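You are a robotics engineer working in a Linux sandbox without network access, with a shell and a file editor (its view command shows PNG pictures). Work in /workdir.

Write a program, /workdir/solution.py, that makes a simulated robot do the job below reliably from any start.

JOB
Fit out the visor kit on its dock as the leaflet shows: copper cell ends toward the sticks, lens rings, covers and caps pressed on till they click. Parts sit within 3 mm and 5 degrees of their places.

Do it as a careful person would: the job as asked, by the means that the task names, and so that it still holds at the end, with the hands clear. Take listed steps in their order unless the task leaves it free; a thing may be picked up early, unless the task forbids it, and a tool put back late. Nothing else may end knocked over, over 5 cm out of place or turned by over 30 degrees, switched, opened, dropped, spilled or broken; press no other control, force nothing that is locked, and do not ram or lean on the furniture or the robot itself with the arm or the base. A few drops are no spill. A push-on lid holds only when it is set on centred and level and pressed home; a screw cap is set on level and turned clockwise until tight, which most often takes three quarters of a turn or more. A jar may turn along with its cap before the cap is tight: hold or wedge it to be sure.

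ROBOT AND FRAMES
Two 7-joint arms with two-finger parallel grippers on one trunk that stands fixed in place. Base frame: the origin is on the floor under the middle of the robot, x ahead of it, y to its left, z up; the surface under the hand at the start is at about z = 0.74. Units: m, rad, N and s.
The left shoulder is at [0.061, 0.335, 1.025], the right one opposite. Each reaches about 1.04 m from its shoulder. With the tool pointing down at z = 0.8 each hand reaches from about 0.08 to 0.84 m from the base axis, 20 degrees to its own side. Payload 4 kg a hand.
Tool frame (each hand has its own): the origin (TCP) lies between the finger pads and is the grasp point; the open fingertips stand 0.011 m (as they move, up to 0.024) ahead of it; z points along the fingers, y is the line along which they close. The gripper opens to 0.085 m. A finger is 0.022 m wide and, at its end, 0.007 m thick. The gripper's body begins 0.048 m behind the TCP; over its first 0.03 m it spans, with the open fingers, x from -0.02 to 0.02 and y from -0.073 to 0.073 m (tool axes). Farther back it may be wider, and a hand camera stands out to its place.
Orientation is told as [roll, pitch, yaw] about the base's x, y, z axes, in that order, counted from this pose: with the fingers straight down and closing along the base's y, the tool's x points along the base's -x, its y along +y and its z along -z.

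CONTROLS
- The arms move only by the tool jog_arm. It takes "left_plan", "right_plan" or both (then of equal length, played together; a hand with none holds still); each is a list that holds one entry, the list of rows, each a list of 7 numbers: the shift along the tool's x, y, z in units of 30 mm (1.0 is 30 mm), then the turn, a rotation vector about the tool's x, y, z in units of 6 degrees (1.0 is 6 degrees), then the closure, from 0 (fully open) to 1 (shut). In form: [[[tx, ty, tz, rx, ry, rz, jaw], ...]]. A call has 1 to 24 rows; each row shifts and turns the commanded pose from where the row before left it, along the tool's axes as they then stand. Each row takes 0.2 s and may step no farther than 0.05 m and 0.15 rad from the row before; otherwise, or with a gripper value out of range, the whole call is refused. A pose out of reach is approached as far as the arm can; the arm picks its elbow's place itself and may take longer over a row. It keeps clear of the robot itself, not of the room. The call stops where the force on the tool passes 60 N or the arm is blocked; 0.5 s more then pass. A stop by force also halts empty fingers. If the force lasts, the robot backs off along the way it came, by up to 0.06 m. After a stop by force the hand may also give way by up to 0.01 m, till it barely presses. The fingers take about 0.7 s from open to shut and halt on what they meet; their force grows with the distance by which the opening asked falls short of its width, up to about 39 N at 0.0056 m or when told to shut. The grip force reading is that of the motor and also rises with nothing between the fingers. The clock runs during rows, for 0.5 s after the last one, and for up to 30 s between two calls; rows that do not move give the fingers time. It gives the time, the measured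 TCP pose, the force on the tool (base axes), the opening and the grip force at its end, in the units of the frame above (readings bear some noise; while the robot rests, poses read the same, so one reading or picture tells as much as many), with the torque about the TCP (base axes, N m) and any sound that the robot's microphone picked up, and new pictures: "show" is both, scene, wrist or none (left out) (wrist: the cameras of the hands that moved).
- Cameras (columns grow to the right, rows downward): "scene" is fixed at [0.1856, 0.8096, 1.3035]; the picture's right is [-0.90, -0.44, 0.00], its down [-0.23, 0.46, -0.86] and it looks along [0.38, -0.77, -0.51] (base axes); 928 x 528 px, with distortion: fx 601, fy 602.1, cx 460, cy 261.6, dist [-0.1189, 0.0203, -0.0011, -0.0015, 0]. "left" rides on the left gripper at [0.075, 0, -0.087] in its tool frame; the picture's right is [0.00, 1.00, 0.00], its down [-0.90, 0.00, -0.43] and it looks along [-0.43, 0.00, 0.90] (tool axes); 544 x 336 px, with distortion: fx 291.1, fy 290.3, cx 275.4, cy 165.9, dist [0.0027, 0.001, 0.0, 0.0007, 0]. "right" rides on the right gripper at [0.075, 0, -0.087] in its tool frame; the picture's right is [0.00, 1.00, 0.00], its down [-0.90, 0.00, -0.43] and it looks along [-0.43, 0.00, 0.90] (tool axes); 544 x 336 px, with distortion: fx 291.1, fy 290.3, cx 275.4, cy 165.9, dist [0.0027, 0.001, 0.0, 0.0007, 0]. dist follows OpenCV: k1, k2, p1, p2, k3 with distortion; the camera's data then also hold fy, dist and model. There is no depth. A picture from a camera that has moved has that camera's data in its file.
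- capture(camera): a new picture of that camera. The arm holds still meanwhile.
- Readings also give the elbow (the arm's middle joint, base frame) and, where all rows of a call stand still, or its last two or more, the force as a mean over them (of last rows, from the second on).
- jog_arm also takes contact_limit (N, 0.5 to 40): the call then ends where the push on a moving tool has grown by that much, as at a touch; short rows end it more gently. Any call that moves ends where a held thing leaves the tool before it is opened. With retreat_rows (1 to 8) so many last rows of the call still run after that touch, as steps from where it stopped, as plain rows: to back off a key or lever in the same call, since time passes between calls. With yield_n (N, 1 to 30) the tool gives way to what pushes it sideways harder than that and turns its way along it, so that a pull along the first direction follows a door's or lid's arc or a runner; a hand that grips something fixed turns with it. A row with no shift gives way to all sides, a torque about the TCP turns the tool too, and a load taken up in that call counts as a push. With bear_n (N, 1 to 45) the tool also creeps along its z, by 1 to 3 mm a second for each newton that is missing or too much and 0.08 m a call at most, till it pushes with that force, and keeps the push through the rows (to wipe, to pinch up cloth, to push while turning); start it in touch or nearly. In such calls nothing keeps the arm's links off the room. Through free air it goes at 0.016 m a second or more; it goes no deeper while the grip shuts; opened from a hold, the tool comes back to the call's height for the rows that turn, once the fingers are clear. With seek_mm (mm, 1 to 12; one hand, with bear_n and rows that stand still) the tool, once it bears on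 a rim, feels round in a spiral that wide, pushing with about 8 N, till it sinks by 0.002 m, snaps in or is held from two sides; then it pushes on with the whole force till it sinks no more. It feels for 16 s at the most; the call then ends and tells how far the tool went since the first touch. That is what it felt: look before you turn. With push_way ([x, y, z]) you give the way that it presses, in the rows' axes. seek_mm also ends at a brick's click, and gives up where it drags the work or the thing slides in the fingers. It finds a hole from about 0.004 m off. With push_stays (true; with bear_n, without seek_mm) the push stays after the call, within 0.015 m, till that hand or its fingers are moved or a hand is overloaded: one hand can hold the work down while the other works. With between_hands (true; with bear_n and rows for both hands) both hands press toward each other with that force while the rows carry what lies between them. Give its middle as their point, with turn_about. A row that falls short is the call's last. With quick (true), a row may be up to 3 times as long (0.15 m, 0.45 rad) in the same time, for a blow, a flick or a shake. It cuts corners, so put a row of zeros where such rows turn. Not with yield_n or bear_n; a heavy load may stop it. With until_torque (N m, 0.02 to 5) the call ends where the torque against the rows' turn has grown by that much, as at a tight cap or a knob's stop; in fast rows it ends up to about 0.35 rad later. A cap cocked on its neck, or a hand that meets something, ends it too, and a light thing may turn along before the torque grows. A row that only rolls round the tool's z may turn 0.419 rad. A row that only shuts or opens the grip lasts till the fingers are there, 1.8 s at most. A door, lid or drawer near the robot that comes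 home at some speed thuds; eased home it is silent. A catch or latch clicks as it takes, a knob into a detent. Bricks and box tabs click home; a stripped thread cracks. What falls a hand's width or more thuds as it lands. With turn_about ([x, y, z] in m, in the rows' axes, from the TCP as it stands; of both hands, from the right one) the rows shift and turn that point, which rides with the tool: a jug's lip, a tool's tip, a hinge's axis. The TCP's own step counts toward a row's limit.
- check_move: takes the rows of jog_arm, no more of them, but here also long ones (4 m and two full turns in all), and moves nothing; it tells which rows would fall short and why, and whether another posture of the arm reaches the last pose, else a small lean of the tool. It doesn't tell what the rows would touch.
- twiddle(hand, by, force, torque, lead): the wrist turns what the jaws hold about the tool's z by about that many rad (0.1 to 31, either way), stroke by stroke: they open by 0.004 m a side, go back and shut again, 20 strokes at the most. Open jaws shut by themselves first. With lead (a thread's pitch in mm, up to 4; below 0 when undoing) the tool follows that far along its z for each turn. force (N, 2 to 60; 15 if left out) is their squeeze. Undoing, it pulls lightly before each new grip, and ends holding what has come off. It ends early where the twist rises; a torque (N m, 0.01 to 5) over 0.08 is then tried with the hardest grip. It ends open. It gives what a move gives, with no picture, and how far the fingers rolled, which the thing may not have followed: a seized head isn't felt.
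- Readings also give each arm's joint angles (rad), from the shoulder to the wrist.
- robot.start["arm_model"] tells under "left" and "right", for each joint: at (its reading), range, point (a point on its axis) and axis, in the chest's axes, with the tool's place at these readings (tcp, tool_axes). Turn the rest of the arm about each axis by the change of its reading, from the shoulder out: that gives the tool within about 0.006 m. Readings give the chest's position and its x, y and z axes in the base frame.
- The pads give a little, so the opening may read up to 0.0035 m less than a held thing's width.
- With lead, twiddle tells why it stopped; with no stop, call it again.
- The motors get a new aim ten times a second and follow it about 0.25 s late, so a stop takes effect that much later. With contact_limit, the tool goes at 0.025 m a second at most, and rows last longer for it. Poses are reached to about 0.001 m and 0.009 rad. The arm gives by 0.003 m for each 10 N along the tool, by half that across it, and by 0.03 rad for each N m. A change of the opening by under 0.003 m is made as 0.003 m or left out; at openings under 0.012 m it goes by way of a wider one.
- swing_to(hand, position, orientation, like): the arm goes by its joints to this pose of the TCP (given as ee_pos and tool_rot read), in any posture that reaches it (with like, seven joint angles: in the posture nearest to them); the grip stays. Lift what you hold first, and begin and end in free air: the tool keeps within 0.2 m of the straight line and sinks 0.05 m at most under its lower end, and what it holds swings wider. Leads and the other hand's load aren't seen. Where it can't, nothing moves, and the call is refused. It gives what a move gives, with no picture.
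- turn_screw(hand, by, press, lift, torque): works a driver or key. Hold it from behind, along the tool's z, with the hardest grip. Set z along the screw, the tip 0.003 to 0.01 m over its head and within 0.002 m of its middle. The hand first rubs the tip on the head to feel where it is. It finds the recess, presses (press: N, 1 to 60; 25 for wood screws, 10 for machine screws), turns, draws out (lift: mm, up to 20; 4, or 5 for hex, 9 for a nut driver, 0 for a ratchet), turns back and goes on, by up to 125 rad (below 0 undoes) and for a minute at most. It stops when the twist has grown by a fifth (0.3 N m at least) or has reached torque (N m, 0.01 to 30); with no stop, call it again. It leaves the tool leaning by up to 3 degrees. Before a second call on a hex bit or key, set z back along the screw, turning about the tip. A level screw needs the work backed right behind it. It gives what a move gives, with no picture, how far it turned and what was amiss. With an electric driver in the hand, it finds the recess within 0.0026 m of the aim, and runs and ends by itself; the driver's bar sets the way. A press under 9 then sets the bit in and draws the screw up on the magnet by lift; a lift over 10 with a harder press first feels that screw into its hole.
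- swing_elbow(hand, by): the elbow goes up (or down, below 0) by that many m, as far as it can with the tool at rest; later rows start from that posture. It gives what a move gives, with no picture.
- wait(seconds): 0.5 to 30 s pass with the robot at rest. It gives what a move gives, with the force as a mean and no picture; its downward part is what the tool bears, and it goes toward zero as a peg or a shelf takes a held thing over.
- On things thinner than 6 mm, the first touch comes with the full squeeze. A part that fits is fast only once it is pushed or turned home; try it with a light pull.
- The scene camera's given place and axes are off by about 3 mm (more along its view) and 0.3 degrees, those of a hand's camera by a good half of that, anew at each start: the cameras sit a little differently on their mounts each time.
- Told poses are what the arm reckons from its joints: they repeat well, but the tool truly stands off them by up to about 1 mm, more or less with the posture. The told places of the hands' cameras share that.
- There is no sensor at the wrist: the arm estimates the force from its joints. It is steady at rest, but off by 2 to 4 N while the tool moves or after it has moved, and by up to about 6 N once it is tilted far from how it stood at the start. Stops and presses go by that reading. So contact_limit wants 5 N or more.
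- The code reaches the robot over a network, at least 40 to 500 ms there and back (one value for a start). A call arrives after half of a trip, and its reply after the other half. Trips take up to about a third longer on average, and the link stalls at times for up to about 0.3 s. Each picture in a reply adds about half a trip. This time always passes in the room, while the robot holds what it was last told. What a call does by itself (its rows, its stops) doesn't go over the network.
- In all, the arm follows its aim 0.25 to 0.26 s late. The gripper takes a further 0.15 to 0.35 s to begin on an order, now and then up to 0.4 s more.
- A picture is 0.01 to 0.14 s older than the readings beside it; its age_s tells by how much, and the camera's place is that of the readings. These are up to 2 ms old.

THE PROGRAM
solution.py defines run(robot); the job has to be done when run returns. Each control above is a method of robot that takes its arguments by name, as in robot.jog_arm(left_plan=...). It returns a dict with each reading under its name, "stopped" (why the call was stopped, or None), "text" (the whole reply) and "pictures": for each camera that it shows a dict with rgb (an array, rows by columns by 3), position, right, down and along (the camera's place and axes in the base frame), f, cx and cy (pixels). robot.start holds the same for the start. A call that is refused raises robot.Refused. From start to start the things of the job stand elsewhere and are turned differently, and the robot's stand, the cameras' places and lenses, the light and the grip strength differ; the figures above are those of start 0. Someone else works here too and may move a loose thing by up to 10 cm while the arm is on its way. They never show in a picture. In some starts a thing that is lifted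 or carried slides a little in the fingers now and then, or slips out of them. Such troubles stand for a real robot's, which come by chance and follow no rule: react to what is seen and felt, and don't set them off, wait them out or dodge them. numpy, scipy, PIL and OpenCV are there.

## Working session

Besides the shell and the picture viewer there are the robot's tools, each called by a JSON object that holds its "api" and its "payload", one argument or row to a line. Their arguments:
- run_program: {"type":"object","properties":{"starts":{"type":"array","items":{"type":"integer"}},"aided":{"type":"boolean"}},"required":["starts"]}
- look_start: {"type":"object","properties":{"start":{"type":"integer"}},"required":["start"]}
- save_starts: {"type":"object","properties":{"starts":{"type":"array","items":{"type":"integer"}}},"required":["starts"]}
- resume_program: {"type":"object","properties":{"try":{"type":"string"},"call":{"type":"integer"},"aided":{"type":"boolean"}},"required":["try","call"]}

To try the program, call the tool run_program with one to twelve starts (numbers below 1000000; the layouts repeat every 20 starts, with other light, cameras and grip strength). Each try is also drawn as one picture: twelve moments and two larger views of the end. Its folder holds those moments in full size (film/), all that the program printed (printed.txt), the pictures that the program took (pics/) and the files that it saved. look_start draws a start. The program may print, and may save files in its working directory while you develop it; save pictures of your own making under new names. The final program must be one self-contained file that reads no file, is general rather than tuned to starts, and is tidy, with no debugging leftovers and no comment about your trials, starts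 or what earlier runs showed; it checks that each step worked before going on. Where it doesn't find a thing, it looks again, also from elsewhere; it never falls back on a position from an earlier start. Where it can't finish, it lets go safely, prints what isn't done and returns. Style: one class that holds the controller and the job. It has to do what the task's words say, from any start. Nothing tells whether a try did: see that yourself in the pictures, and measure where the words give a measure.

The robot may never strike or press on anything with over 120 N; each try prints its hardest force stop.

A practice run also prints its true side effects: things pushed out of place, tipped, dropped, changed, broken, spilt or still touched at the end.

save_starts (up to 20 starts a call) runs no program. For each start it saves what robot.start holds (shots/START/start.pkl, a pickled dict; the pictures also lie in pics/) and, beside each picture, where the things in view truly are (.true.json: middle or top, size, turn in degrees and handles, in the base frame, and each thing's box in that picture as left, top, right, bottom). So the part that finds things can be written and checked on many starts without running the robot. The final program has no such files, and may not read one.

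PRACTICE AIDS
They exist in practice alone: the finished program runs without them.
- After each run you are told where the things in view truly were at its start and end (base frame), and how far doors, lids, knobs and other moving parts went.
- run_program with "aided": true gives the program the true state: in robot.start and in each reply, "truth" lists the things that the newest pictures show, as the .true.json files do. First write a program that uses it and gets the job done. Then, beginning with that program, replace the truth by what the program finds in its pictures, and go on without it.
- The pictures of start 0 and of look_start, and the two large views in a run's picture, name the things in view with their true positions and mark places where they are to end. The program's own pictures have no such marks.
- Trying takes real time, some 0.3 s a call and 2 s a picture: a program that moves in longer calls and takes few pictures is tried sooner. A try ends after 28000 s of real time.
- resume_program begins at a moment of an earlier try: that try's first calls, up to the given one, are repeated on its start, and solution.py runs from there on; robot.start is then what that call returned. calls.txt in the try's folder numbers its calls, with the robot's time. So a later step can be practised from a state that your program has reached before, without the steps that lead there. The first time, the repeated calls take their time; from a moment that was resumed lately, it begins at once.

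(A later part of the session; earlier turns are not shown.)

```bash
cd /workdir && ls && wc -l src/* && cat src/a_head.py src/b_models.py
```

```text
ba.py
both.sh
build.py
cache.py
cache0.pkl
cache1.pkl
cam.py
close.py
collect.py
colours.pkl
det.py
dims.py
dv.py
e1.py
e2.py
ed.py
kin.py
lib.py
mounts.pkl
offline.py
pics
poses.pkl
resume.py
runs
shots
show.py
sim.py
solution.py
src
st.py
start0
t.py
tab.py
tr.py
v
vw.py
x1.py
x2.py
   16 src/a_head.py
  114 src/b_models.py
  307 src/c_geo.py
   91 src/d_parts.py
  197 src/e_find.py
  762 src/f_job.py
   17 src/r_state.py
   27 src/z_aided.py
   30 src/z_debug.py
 1561 total
"""Fits out the visor kit on its dock.

Every part has a small solid model. The models are found in the hand cameras' pictures, fitted
to the edges seen there, and used to plan grips that touch nothing else.
"""
from functools import lru_cache
from itertools import product
from types import SimpleNamespace as Record

import cv2
import numpy as np
from scipy.spatial import ConvexHull
from scipy.spatial.transform import Rotation

MM = 0.001
UP = np.array([0.0, 0.0, 1.0])
TABLE_TOP = 0.74
WIDE_OPEN = 0.0853
HANDS = {"left": 1, "right": -1}
POINTING_DOWN = np.diag([-1.0, 1.0, -1.0])

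# A model is a list of upright prisms, in mm from the middle of the thing's foot: (role, colour,
# x, y, half width, half length, corner radius, bottom, top, chamfer below, chamfer above).
SOLID, POCKET, MARK, PAINT = 1, -1, 0, 2
BAYS = ((0, 22, 89.3, 47.1), (0, -53, 36, 11), (-130, 0, 21.2, 66.2), (130, 0, 21.2, 66.2))
PRISMS = {
    "board": [(SOLID, "wood", 0, 0, 370, 150, 0, 0, 9, 0, 0),
              *[(SOLID, "wood", x, y, 11, 3, 0, 9, 21, 0, 0) for x in (-325, 325) for y in (-6, -37)]],
    "dock": [(SOLID, "dark", 0, 0, 164.8, 78, 0, 0, 23, 1.3, 0),
             *[(POCKET, "dark", *bay, 0, 13, 23, 0, 0) for bay in BAYS],
             *[(MARK, "gold", x + d, y, 1.9, 1.9, 1.9, 13.8, 13.8, 0, 0) for x, y, _, _ in BAYS for d in (-6, 6)]],
    "visor": [(SOLID, "white", 0, 0, 88.1, 46.1, 22.5, 0, 54.3, 7, 0),
              (POCKET, "grey", 0, 0, 84.3, 42.4, 18.6, 45, 54.3, 0, 0),
              *[(SOLID, "dark", x, 2, 23.8, 23.8, 23.8, 46.4, 47, 0, 0) for x in (-32, 32)],
              *[(SOLID, "dark", x, 2, 20, 20, 20, 47, 56, 0, 0) for x in (-32, 32)],
              (PAINT, "orange", 0, -27, 7, 7, 7, 45, 45, 0, 0)],
    "pad": [(SOLID, "dark", 0, 0, 88, 46, 22.6, 8, 25.5, 0, 3.6),
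            (SOLID, "dark", 0, 0, 83.3, 41.8, 17.2, 0, 8, 0, 0),
            (POCKET, "dark", 0, 0, 73.1, 31.2, 7.2, 0, 25.5, 0, 2.5),
            (MARK, "orange", 0, -38.4, 15, 7.4, 0, 25.2, 25.2, 0, 0)],
    "wand": [(SOLID, "white", 0, 0, 19.85, 64.8, 8.1, 0, 20.1, 3.8, 0.3),
             (SOLID, "dark", 0, -28, 10.6, 28.8, 4, 21, 25.6, 0, 2),
             (POCKET, "dark", 0, -28, 8.7, 26.7, 0, 7.5, 25.6, 0, 0),
             (MARK, "dark", 0, 42, 8.8, 8.8, 8.8, 20.9, 20.9, 0, 0),
             *[(MARK, "dark", x, 18, 3.8, 3.8, 3.8, 20.9, 20.9, 0, 0) for x in (-8, 8)],
             (SOLID, "steel", 0, 42, 2.9, 2.9, 2.9, 22, 30.5, 0, 0)],
    "cell": [(SOLID, "green", 0, 0, 6.8, 6.8, 6.8, 0, 32.7, 0, 0),
             (SOLID, "orange", 0, 0, 6.9, 6.9, 6.9, 32.7, 48.6, 0, 0)],
    "cover": [(SOLID, "grey", 0, 0, 13.9, 32, 5.2, 0, 11.9, 0, 1.2),
              (MARK, "grey", 0, 0, 12.8, 30.9, 4.1, 11.8, 11.8, 0, 0),
              (MARK, "grey", 0, 0, 13.9, 32, 5.2, 10.7, 10.7, 0, 0),
              (POCKET, "grey", 0, 0, 11.4, 29.5, 2.7, 0, 9.5, 0, 0)],
    "cap": [(SOLID, "teal", 0, 0, 9.45, 9.45, 9.45, 0, 13.6, 0.7, 1.9),
            (POCKET, "teal", 0, 0, 3.2, 3.2, 3.2, 0, 10, 0, 0)],
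    "ring": [(SOLID, "tint", 0, 0, 24.4, 24.4, 24.4, 0, 13.5, 0, 0.9),
             (POCKET, "glass", 0, 0, 17.3, 17.3, 17.3, 0, 13.5, 0, 0),
             (POCKET, "glass", 0, 0, 20.4, 20.4, 20.4, 0, 10.5, 0, 0)],
    "pack": [(SOLID, "yellow", 0, 0, 34.9, 10, 4.2, 0, 48.5, 3, 1.5),
             *[(MARK, "dot", x, 0, 1.3, 1.3, 1.3, 48.7, 48.7, 0, 0) for x in (-12, -4, 4, 12)]],
    "jaws": [(SOLID, "dark", 0, 18.6, 10.9, 30, 5.1, *z, 0.01, 0.01) for z in ((42.62, 49.27), (-49.27, -42.62))],
    "slab": [(SOLID, "grey", 0, 0, 2000, 2000, 0, -500, 0, 0, 0)],
    "leaflet": [(SOLID, "grey", 0, 40, 265, 40, 0, 0, 310, 0, 0)],
    "hand": [(SOLID, "dark", 20, 0, 90, 75, 40, -20, 450, 0, 0)],
}
ROUND = ("cell", "cap", "ring")

# How a colour shows, as the logarithms of red over green, blue over green and brightness over
# the picture's white: (middle, leeway).
COLOURS = {
    "blue": ((-0.58, 0.57, -0.5), (0.3, 0.25, 0.9)), "red": ((0.75, 0, -0.6), (0.4, 0.25, 0.9)),
    "teal": ((-1.05, 0.07, -0.5), (0.45, 0.22, 0.9)), "green": ((-0.68, -0.28, -0.6), (0.32, 0.2, 0.9)),
    "orange": ((0.32, -0.72, -0.4), (0.22, 0.4, 0.9)), "yellow": ((0.06, -0.83, -0.2), (0.18, 0.33, 0.9)),
    "wood": ((0.03, -0.17, -0.2), (0.16, 0.13, 0.6)), "white": ((-0.11, 0.06, 0.15), (0.2, 0.17, 0.45)),
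    "grey": ((-0.18, 0.12, -0.5), (0.2, 0.17, 0.42)), "dark": ((-0.18, 0.15, -1.25), (0.28, 0.22, 0.6)),
}

# How far a fit may shift (m) and turn (rad) a thing along the base's axes.
LOOSE = (0.005, 0.005, 0.005, 0.1, 0.1, 0.1)
LEVEL = (0.005, 0.005, 0.0003, 0.003, 0.003, 0.15)

# How things may lie, as turns in degrees: the ways to expect, and those left by a fall.
FLAT, OVER, ON_SIDE, ON_END = (0, 0, 0), (180, 0, 0), (-90, 0, 0), (0, 90, 0)
USUAL = {"cell": [ON_SIDE], "cap": [FLAT, ON_SIDE, OVER], "pack": [FLAT, ON_SIDE, ON_END]}
FALLEN = {"cell": [FLAT, OVER], "ring": [OVER, ON_SIDE], "cover": [OVER, ON_END], "pad": [OVER],
          "wand": [ON_END, (0, -90, 0), OVER]}

# By how many degrees a part may be tipped and set down; it falls the rest of a quarter turn.
TIPPING = {"cap": (90, 75, 62), "cell": (90, 70, 50)}

# Dark spots that tell a part's ends apart: their places in mm, and which way their face looks.
SPOTS = {"cap": ([(0, 0, 0)], -1), "pack": ([(x, 0, 48.5) for x in (-12, -4, 4, 12)], 1)}

# The least score of a match that counts as a find.
FOUND = 0.3

# How many moves and retries one step of the leaflet may take.
ATTEMPTS = 16

# Rounds of pictures over the table: (lean of the tool, the camera's x, its y for the left hand and the right).
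SWEEPS = [(0.4, (0.52, 0.72), (0.1, 0.36), (-0.09, -0.31)),
          (0.3, (0.44, 0.64), (0.2, 0.46), (0.0, -0.24)),
          (0.55, (0.58, 0.76), (0.0, 0.28), (-0.17, -0.34))]

# Where a part is gripped as it normally lies, in mm: (x, y, height of the fingertips,
# direction of closing in degrees, width, how much that grip is disliked).
GRIPS = {
    "visor": [(x, 2, 48.3, 0, 40, 0) for x in (-32, 32)],
    "pad": [(0, -38.5, 12, 90, 15, 0), (0, 38.5, 12, 90, 15, 0), (80.5, 0, 11, 0, 15, 0.6), (-80.5, 0, 11, 0, 15, 0.6)],
    "wand": [(0, y, 12, 0, 40, abs(y) / 100) for y in (-10, -25, -38, -50)],
    "cell": [(0, y, 4.2, 0, 14, abs(y) / 25) for y in (0, -7, 7, -14, 14)] + [(0, 0, 2, 90, 49, 1.5)],
    "cover": [(0, y, 2.5, 0, 28, abs(y) / 25) for y in (0, -7, 7, -14, 14)] + [(0, 0, 2.5, 90, 64, 1)],
    "cap": [(0, 0, 3, angle, 19, 0) for angle in range(0, 180, 15)],
    "ring": [(0, 0, 3, angle, 49, 0) for angle in range(0, 180, 15)],
    "pack": [(x, 0, z, 90, 20, abs(x) / 30 + (z - 30) / 20) for x in (0, -12, 12) for z in (30, 37)]
            + [(0, 0, 28, 0, 70, 0.4)],
}

# The leaflet's steps: (part, the kind of thing that takes it, the seats on that in mm,
# how deep it goes in, whether it clicks).
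STEPS = [
    ("visor", "dock", [(0, 22, 13.5)], 10, False),
    ("blue ring", "visor", [(-32, 2, 49.2)], 8, True),
    ("red ring", "visor", [(32, 2, 49.2)], 8, True),
    ("pad", "visor", [(0, 0, 46.3)], 10, False),
    ("wand", "dock", [(-130, 0, 13.5), (130, 0, 13.5)], 10, False),
    ("cell", "wand", [(0, -28, 19.4)], 12, False),
    ("cover", "wand", [(0, -28, 20.2)], 6, True),
    ("cap", "wand", [(0, 42, 23.4)], 7, True),
    ("pack", "dock", [(0, -53, 13.5)], 10, False),
]
```

```bash
cd /workdir && cat src/c_geo.py src/d_parts.py
```

```text
def unit(v):
    return v / np.maximum(np.linalg.norm(v, axis=-1, keepdims=True), 1e-12)


def turn(vector):
    return Rotation.from_rotvec(vector).as_matrix()


def turn_vector(matrix):
    return Rotation.from_matrix(matrix[:3, :3]).as_rotvec()


def frame(position=(0, 0, 0), axes=np.eye(3)):
    pose = np.eye(4)
    pose[:3, :3], pose[:3, 3] = axes[:3, :3], position
    return pose


def inverse(pose):
    return frame(-pose[:3, 3] @ pose[:3, :3], pose.T)


def carry(pose, points):
    return points @ pose[:3, :3].T + pose[:3, 3]


def outline(half_x, half_y, radius, spacing):
    """Evenly spaced points of a rounded rectangle, and their outward normals."""
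    angles = np.radians(np.repeat(np.arange(4) * 90, 16) + np.tile(np.linspace(0, 90, 16), 4))
    normals = np.c_[np.cos(angles), np.sin(angles)]
    corners = np.repeat([(1, 1), (-1, 1), (-1, -1), (1, -1)], 16, axis=0)
    points = corners * (half_x - radius, half_y - radius) + radius * normals
    path = np.c_[points, normals][[*range(64), 0]]
    length = np.r_[0, np.cumsum(np.linalg.norm(np.diff(path[:, :2], axis=0), axis=1) + 1e-12)]
    count = 4 * max(2, round(length[-1] / spacing / 4))
    at = (np.arange(count) + 0.5) * length[-1] / count
    even = np.stack([np.interp(at, length, column) for column in path.T], axis=1)
    return even[:, :2], unit(even[:, 2:]), points, angles


def side_distances(prisms, points):
    """Signed distance of points to each prism's outline, seen from above."""
    x, y, half_x, half_y, radius = prisms.T[1:6]
    dx = np.abs(points[..., :1] - x) - half_x + radius
    dy = np.abs(points[..., 1:2] - y) - half_y + radius
    return np.hypot(np.maximum(dx, 0), np.maximum(dy, 0)) + np.minimum(np.maximum(dx, dy), 0) - radius


def prism_distances(prisms, points):
    """Signed distance of points to each prism."""
    low, high, foot, head = prisms.T[6:]
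    side = side_distances(prisms, points)
    under, over = low - points[..., 2:], points[..., 2:] - high
    end = np.maximum(under, over)
    box = np.hypot(np.maximum(side, 0), np.maximum(end, 0)) + np.minimum(np.maximum(side, end), 0)
    return np.maximum(box, (side + np.maximum(under + foot, over + head)) * 0.707)


def model_distance(model, points):
    """Signed distance of points, given in the model's frame, to its surface."""
    each = prism_distances(model.body, points)
    distance = each[..., 0]
    for k in range(1, len(model.body)):
        solid = model.body[k, 0] == SOLID
        distance = np.minimum(distance, each[..., k]) if solid else np.maximum(distance, -each[..., k])
    return distance


def prism_edges(prism, spacing):
    """Points on a prism's edges, as rows of place, tangent, the two faces' normals, and sharp or not."""
    role, x, y, half_x, half_y, radius, low, high, foot, head = prism
    loops = [(head, high, 90, 45), (0, high - head, 45, 0)] if head else [(0, high, 90, 0)]
    if role != MARK:
        loops += [(0, low + foot, 0, -45), (foot, low, -45, -90)] if foot else [(0, low, 0, -90 * role)]
    for inset, z, *slopes in loops:
        grow = -inset * role
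        flat, out, _, _ = outline(half_x + grow, half_y + grow, max(radius + grow, 0), spacing)
        ones = np.ones((len(flat), 1))
        faces = [np.c_[out * role * np.cos(s), ones * np.sin(s)] for s in np.radians(slopes)]
        sharp = abs(slopes[0] - slopes[1]) == 90
        yield np.c_[flat + (x, y), ones * z, -out[:, 1], out[:, 0], ones * 0, *faces, ones * sharp]
    if role == SOLID:
        _, _, flat, angles = outline(half_x, half_y, radius, spacing)
        ones = np.ones((len(flat), 1))
        limits = angles[::16].repeat(16)
        turned = [np.clip(angles + d, limits, limits + np.pi / 2) for d in np.radians([-3, 3])]
        faces = [np.c_[np.cos(a), np.sin(a), ones * 0] for a in turned]
        for z in np.arange(low + foot + spacing / 2, high - head, spacing):
            yield np.c_[flat + (x, y), ones * z, ones * UP, *faces, ones * 0]


def build_model(rows):
    prisms = np.array([(row[0], *(np.array(row[2:]) * MM)) for row in rows])
    body = prisms[np.isin(prisms[:, 0], (SOLID, POCKET))]
    low, high = body[:, 6].min(), body[:, 7].max()
    pockets = body[:, 0] == POCKET
    body[pockets, 6] -= 5 * MM * (body[pockets, 6] <= low)
    body[pockets, 7] += 5 * MM * (body[pockets, 7] >= prisms[0, 7] - 0.5 * MM)
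    body[pockets, 8:] = 0
    spacing = np.clip(prisms[0, 3:5].sum() / 22, 1.5 * MM, 5 * MM)
    spacing = max(spacing, prisms[0, 3] / 40)
    edges = np.vstack([loop for prism in prisms if prism[0] != PAINT for loop in prism_edges(prism, spacing)])
    return Record(prisms=prisms, body=body, colours=[row[1] for row in rows], edges=edges, middle=UP * (low + high) / 2,
                  half=np.r_[np.max(np.abs(body[:, 1:3]) + body[:, 3:5], axis=0), (high - low) / 2])


MODELS = {kind: build_model(rows) for kind, rows in PRISMS.items()}


def distance_to(things, points, within=0.03):
    """Each point's distance to the nearest of the things, capped."""
    nearest = np.full(len(points), within)
    for thing in things:
        local = carry(inverse(thing.pose), points)
        near = (np.abs(local - thing.model.middle) < thing.model.half + within).all(axis=1)
        if near.any():
            nearest[near] = np.minimum(nearest[near], model_distance(thing.model, local[near]))
    return nearest


def fingertip(opening):
    """How far the fingertips stand ahead of the TCP."""
    return np.sqrt(0.0575 ** 2 - (opening / 2 - 0.0057) ** 2) - 0.0327


def finger_boxes(opening):
    """Both fingers as boxes in the tool frame, (low corner, high corner) each; the pads come first."""
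    y, tip = opening / 2, fingertip(opening)
    return np.array([((-x, min(y * side, (y + out) * side), tip - top), (x, max(y * side, (y + out) * side), tip - end))
                     for x, out, top, end in ((0.011, 0.0066, 0.0375, 0), (0.0075, 0.013, 0.045, 0.007),
                                              (0.0135, 0.022, 0.045, 0.034), (0.0135, 0.032, 0.07, 0.041))
                     for side in (1, -1)])


def wire_box(low, high, spacing):
    axes = [np.linspace(a, b, int(np.ceil((b - a) / spacing)) + 1) for a, b in zip(low, high)]
    points = np.stack(np.meshgrid(*axes), axis=-1).reshape(-1, 3)
    return points[((points == low) | (points == high)).sum(axis=1) >= 2]


@lru_cache(maxsize=None)
def hand_points(opening):
    """Points on the hand in the tool frame, and the room that each should be left."""
    boxes = finger_boxes(opening)
    rim = outline(0.011, 0.01875, 0.005, 0.004)[0] + (0, fingertip(opening) - 0.01875)
    pads = [np.insert(rim, 1, y, axis=1) for y in boxes[:2, :, 1].ravel()]
    links = [wire_box(*box, 0.006) for box in boxes[2:]]
    body = [wire_box(low, high, 0.012) for low, high in np.array([
        ((-20, -68, -100), (20, 68, -52)), ((58, -25, -122), (107, 25, -77)),
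        ((-56, -38, -135), (58, 38, -75)), ((-45, -45, -300), (45, 45, -135))]) * MM]
    points = np.vstack(pads + links + body)
    return points, np.interp(points[:, 2], (-0.075, -0.04), (6 * MM, 0))


def arm_angles(hand, tool, slack=0.0):
    """The joint angles that give a tool pose with the elbow up; None if the arm would be strained or cramped."""
    side, upper, lower = HANDS[hand], 0.4208, 0.3144
    x, y, z = tool[:3, 3] - 0.3095 * tool[:3, 2] - (0.06, 0.33 * side, 1.025)
    bend = np.arccos(np.clip((x * x + y * y + z * z - upper ** 2 - lower ** 2) / (2 * upper * lower), -1, 1))
    lean = np.arctan2(np.hypot(x, y), z) - np.arctan2(lower * np.sin(bend), upper + lower * np.cos(bend))
    heading = np.arctan2(y, x)
    ch, sh, cf, sf = np.cos(heading), np.sin(heading), np.cos(lean + bend), np.sin(lean + bend)
    wrist = np.array([[ch * cf, sh * cf, -sf], [-sh, ch, 0], [ch * sf, sh * sf, cf]]) @ tool[:3, :3] * (-1, -1, 1)
    angles = np.array([-side * heading, lean, 0, bend, side * np.arctan2(wrist[1, 2], wrist[0, 2]),
                       np.arccos(np.clip(wrist[2, 2], -1, 1)), side * np.arctan2(wrist[2, 1], -wrist[2, 0])])
    within = (angles + slack > (-2, -0.1, -1, 0.25, -1.9, 0.3, -2.75)) & (angles - slack < (2, 2, 1, 2.38, 1.9, 1.92, 2.75))
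    return angles if within.all() and np.hypot(x + 0.06, y + 0.33 * side) > 0.3 - slack / 4 else None


def between(start, end, twist=None, stride=0.04):
    """Poses on the straight way from start to end, each within one row of the one before.

    twist tells roughly how far, and so which way round, the tool is to roll."""
    change = start[:3, :3].T @ end[:3, :3]
    swing = unit(np.cross(UP, change[:, 2])) * np.arccos(np.clip(change[2, 2], -1, 1))
    roll = turn_vector(turn(-swing) @ change)[2]
    if twist is not None:
        roll += 2 * np.pi * round((twist - roll) / (2 * np.pi))
    shift = end[:3, 3] - start[:3, 3]
    count = int(max(np.linalg.norm(shift) / stride, np.hypot(roll, np.linalg.norm(swing)) / 0.135)) + 1
    return [frame(start[:3, 3] + t * shift, start[:3, :3] @ turn(swing * t) @ turn(UP * roll * t))
            for t in np.arange(1, count + 1) / count]


def shifted(pose, shift):
    return frame(pose[:3, 3] + shift, pose)


def tilt_of(axis):
    return np.arccos(np.clip(axis[2], -1, 1))


def project(view, points):
    """Pixel places of points of the base frame."""
    local = (points - view.pose[:3, 3]) @ view.pose[:3, :3]
    x, y = np.moveaxis(local[..., :2] / np.maximum(local[..., 2:], 0.01), -1, 0)
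    k1, k2, p1, p2 = view.dist[:4]
    r2 = x * x + y * y
    radial = 1 + k1 * np.minimum(r2, 2) + k2 * np.minimum(r2, 2) ** 2
    return np.stack([x * radial + 2 * p1 * x * y + p2 * (r2 + 2 * x * x),
                     y * radial + p1 * (r2 + 2 * y * y) + 2 * p2 * x * y], axis=-1) * view.focal + view.centre


def sample(image, pixels):
    grid = pixels.astype(np.float32)
    return cv2.remap(image, grid[..., 0], grid[..., 1], cv2.INTER_LINEAR, borderMode=cv2.BORDER_REPLICATE)


def in_sight(view, points, things, margin=1.2 * MM):
    """Which points are in the picture, and hidden neither by the fingers nor by the things."""
    pixels = project(view, points)
    seen = ((pixels > 4) & (pixels < np.array(view.image.shape[1::-1]) - 5)).all(axis=-1)
    eye = view.pose[:3, 3]
    if view.fingers is not None:
        to_tool = inverse(view.tool)
        start = carry(to_tool, eye)
        rays = (carry(to_tool, points) - start)[:, None, None]
        hits = (view.fingers + np.array([[-margin], [margin]]) - start) / np.where(rays == 0, 1e-9, rays)
        enter, leave = hits.min(axis=2).max(axis=2), hits.max(axis=2).min(axis=2)
        seen &= ~((enter < leave) & (enter < 1)).any(axis=1)
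    steps = np.geomspace(2 * MM, 0.13, 20)[:, None]
    rays = points[seen, None] + unit(eye - points[seen])[:, None] * steps
    seen[seen] = distance_to(things, rays.reshape(-1, 3), 0.0).reshape(-1, len(steps)).min(axis=1) > -0.25 * MM
    return seen


def visible_edges(view, model, pose, things=()):
    """The model's edge points that should show in the view."""
    edges = model.edges
    to_eye = carry(inverse(pose), view.pose[:3, 3]) - edges[:, :3]
    first, second = ((edges[:, k:k + 3] * to_eye).sum(axis=1) > 0 for k in (6, 9))
    edges = edges[(first != second) | (first & (edges[:, 12] > 0))]
    return edges[in_sight(view, carry(pose, edges[:, :3]), [Record(model=model, pose=pose), *things, *view.load])]


def find_edges(view, points, tangents, reach):
    """Looks across each projected edge: its pixel normal, the offset of the edge seen, its strength."""
    pixels = project(view, points)
    along = unit(project(view, points + 0.2 * MM * tangents) - pixels)
    across = along[:, ::-1] * (1, -1)
    offsets = np.arange(-2 * np.ceil(reach) - 3, 2 * np.ceil(reach) + 4) / 2
    line = pixels[:, None] + offsets[:, None] * across[:, None]
    profile = sum(sample(view.image, line + k * along[:, None]) for k in (-1.2, 0, 1.2)) / 3
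    slope = np.linalg.norm(profile[:, 2:] - profile[:, :-2], axis=-1)
    before, here, after = slope[:, :-2], slope[:, 1:-1], slope[:, 2:]
    merit = np.sqrt(here) * ((here >= before) & (here > after)) * np.exp(-(offsets[2:-2] / reach) ** 2)
    best = np.arange(len(points)), merit.argmax(axis=1)
    shift = (after[best] - before[best]) / np.maximum(2 * here[best] - before[best] - after[best], 1e-6) / 4
    strength = np.clip(here[best] / (4 * view.noise + 0.03 * profile.mean(axis=(1, 2))) - 0.5, 0, 1) * (merit[best] > 0)
    return across, offsets[2:-2][best[1]] + np.clip(shift, -0.25, 0.25), strength


def edge_rows(view, pose, edges, reach, pivot):
    """How each edge's pixel offset answers to a shift and a turn about the pivot, the offsets, their weights."""
    points = carry(pose, edges[:, :3])
    across, offset, strength = find_edges(view, points, edges[:, 3:6] @ pose[:3, :3].T, reach)
    moved = project(view, points[:, None] + 0.1 * MM * np.eye(3)) - project(view, points)[:, None]
    by_shift = np.einsum("nkj,nj->nk", moved, across) / (0.1 * MM)
    return np.c_[by_shift, np.cross(points - pivot, by_shift)], offset, strength


def fit_pose(model, pose, views, spread, reaches=(6, 4, 3, 2, 1.5, 1.5), things=(), prior=None):
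    """Moves the model onto the edges seen. spread: how far it may shift and turn along the base axes.

    Returns the pose and the share of its edges that were found, each direction counting alike."""
    prior = pose if prior is None else prior
    stiffness = np.diag(1 / np.array(spread, float) ** 2)
    for count, reach in enumerate(reaches):
        if count % 2 == 0:
            shown = [(view, visible_edges(view, model, pose, things)) for view in views]
        pivot = carry(pose, model.middle)
        rows = [edge_rows(view, pose, edges, reach, pivot) for view, edges in shown if len(edges)]
        if not rows:
            return pose, 0.0
        jacobian, offset, strength = (np.concatenate(column) for column in zip(*rows))
        back = np.r_[carry(prior, model.middle) - pivot, turn_vector(prior[:3, :3] @ pose[:3, :3].T)]
        step = np.zeros(6)
        for scale in (reach, reach / 2, reach / 3):
            weight = strength / (1 + ((offset - jacobian @ step) / scale) ** 2) ** 2 / max(scale, 1) ** 2
            step = np.linalg.solve(jacobian.T * weight @ jacobian + stiffness,
                                   jacobian.T @ (weight * offset) + stiffness @ back)
        pose = frame(pivot + step[:3], turn(step[3:])) @ frame(-pivot) @ pose
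    found = strength * (np.abs(offset - jacobian @ step) < 0.9)
    ways = np.concatenate([np.abs(edges[:, 3:6]).argmax(axis=1) for _, edges in shown])
    shares = [found[ways == way].mean() for way in range(3) if np.mean(ways == way) > 0.12]
    return pose, np.prod(shares) ** (1 / len(shares))


CAMERA_IN_TOOL = frame((0.075, 0, -0.0872), turn([0, -0.44472, 0]) @ turn([0, 0, np.pi / 2]))


def make_view(picture, opening=None, mount=CAMERA_IN_TOOL):
    """A picture with its camera; a hand's camera also with the tool's pose and the fingers."""
    raw = picture["rgb"].astype(np.float32)
    image = cv2.GaussianBlur(raw, (0, 0), 0.7)
    axes = Rotation.from_matrix(np.array([picture[k] for k in ("right", "down", "along")]).T).as_matrix()
    tool = frame(picture["position"], axes) @ inverse(CAMERA_IN_TOOL)
    red, green, blue = np.log(image + 4).transpose(2, 0, 1)
    light = np.log(image.mean(axis=2) + 4)
    return Record(image=image, pose=tool @ mount, tool=tool, load=[],
                  shades=np.dstack([red - green, blue - green, light - np.float32(np.percentile(light, 85))]),
                  noise=0.6 * np.median(np.linalg.norm(np.diff(image, axis=1), axis=-1)),
                  focal=np.array([picture["f"], picture.get("fy", picture["f"])]),
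                  centre=np.array([picture["cx"], picture["cy"]]), dist=picture.get("dist", np.zeros(5)),
                  fingers=None if opening is None else finger_boxes(opening))


def new_thing(name, pose=None):
    kind = name.split()[-1]
    return Record(name=name, kind=kind, model=MODELS[kind], pose=pose, seat=None, handled=False, troubles=0)


def own_up(kind):
    """The part's own axis that points up once it is fitted."""
    return np.array([0.0, -1.0, 0.0]) if kind == "cell" else UP


def middle_of(thing, pose=None):
    return carry(thing.pose if pose is None else pose, thing.model.middle)


def spun(thing, pose, vector):
    """A pose turned about the thing's middle."""
    middle = middle_of(thing, pose)
    return frame(middle, turn(vector)) @ frame(-middle) @ pose


def lies_to_roll(part, pose):
    return part.kind in ROUND and abs(pose[2, 2]) < 0.707


def unrolled(part, pose):
    """A round part on its side, rolled about its axis till its y points down."""
    if not lies_to_roll(part, pose):
        return pose
    across = unit(np.cross(pose[:3, 2], UP))
    return frame(pose[:3, 3], np.c_[across, np.cross(pose[:3, 2], across), pose[:3, 2]])


def resting_frame(part, pose):
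    """The frame under the part's middle whose z is the part's axis nearest to the vertical."""
    k = np.abs(pose[2, :3]).argmax()
    up = np.eye(3)[k] * np.sign(pose[2, k])
    across = np.eye(3)[int(k == 0)]
    axes = np.c_[across, np.cross(up, across), up]
    return pose @ frame(part.model.middle - up * part.model.half[k], axes)


def is_upright(part):
    return (part.pose[:3, :3] @ own_up(part.kind))[2] > 0.707


def grips_on(part):
    """Ways to hold the part as it lies: (dislike, the tool's pose in the part's frame, width)."""
    rest = inverse(part.pose) @ resting_frame(part, part.pose)
    sites, pitches = GRIPS[part.kind], (0, 10, 20, 30, 40)
    if not is_upright(part):
        size = 2 * np.abs(rest[:3, :3].T @ part.model.half) / MM
        lying = np.abs(own_up(part.kind) @ rest[:3, :3])
        angles = range(0, 180, 15) if part.kind in ROUND and abs(rest[2, 2]) > 0.5 else (0, 90)
        sites = [(0, 0, max(2, size[2] - 18) + lift, angle, size[int(angle == 90)], lift / 4 + 0.7 - size[int(angle == 90)] / 100)
                 for angle in angles for lift in (0, 2.5) if lying[int(angle == 90)] < 0.5 and size[int(angle == 90)] < 75]
        pitches = (0, 10, 20, 28, 34, 41, 49, 56)
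    for (x, y, floor, angle, width, dislike), flip, pitch in product(sites, (0, 180), {*pitches, *-np.array(pitches)}):
        lean = np.radians(pitch)
        axes = turn(UP * np.radians(angle + 90 + flip)) @ POINTING_DOWN @ turn([0, lean, 0])
        pinch = np.array([x, y, floor + 6 * abs(np.sin(lean)) + 6 * np.cos(lean) + 5]) * MM
        yield dislike, rest @ frame(pinch - axes[:, 2] * (fingertip(width * MM) - 0.011), axes), width * MM


def seated_poses(kind, place):
    """The poses, in its host's frame, that a part may take at a seat."""
    if kind == "cell":
        return [frame(np.array(place) * MM, turn([-np.pi / 2, 0, 0])) @ frame(-MODELS[kind].middle)]
    step = 15 if kind in ROUND else 180 if kind in ("cover", "pack") else 360
    return [frame(np.array(place) * MM, turn(UP * np.radians(angle))) for angle in range(0, 360, step)]


def seat_error(part, pose, seat):
    """How far a pose is from a seat: the shift in the host's frame, and the angle."""
    local = inverse(seat.host.pose) @ pose
    shift = middle_of(part, local) - middle_of(part, seat.poses[0])
    if part.kind in ROUND:
        return shift, np.arccos(np.clip(local[:3, 2] @ seat.poses[0][:3, 2], -1, 1))
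    return shift, min(np.linalg.norm(turn_vector(inverse(goal) @ local)) for goal in seat.poses)


def needs_pressing(seat):
    return seat.clicks or seat.name == "cell"


def lies_in(part, seat):
    """Whether the part lies in the seat, so that at most a press is still needed."""
    shift, angle = seat_error(part, part.pose, seat)
    height, lean = (seat.depth, 10) if needs_pressing(seat) else (3 * MM, 5)
    return np.hypot(*shift[:2]) < 3 * MM and abs(shift[2]) < height and angle < np.radians(lean)
```

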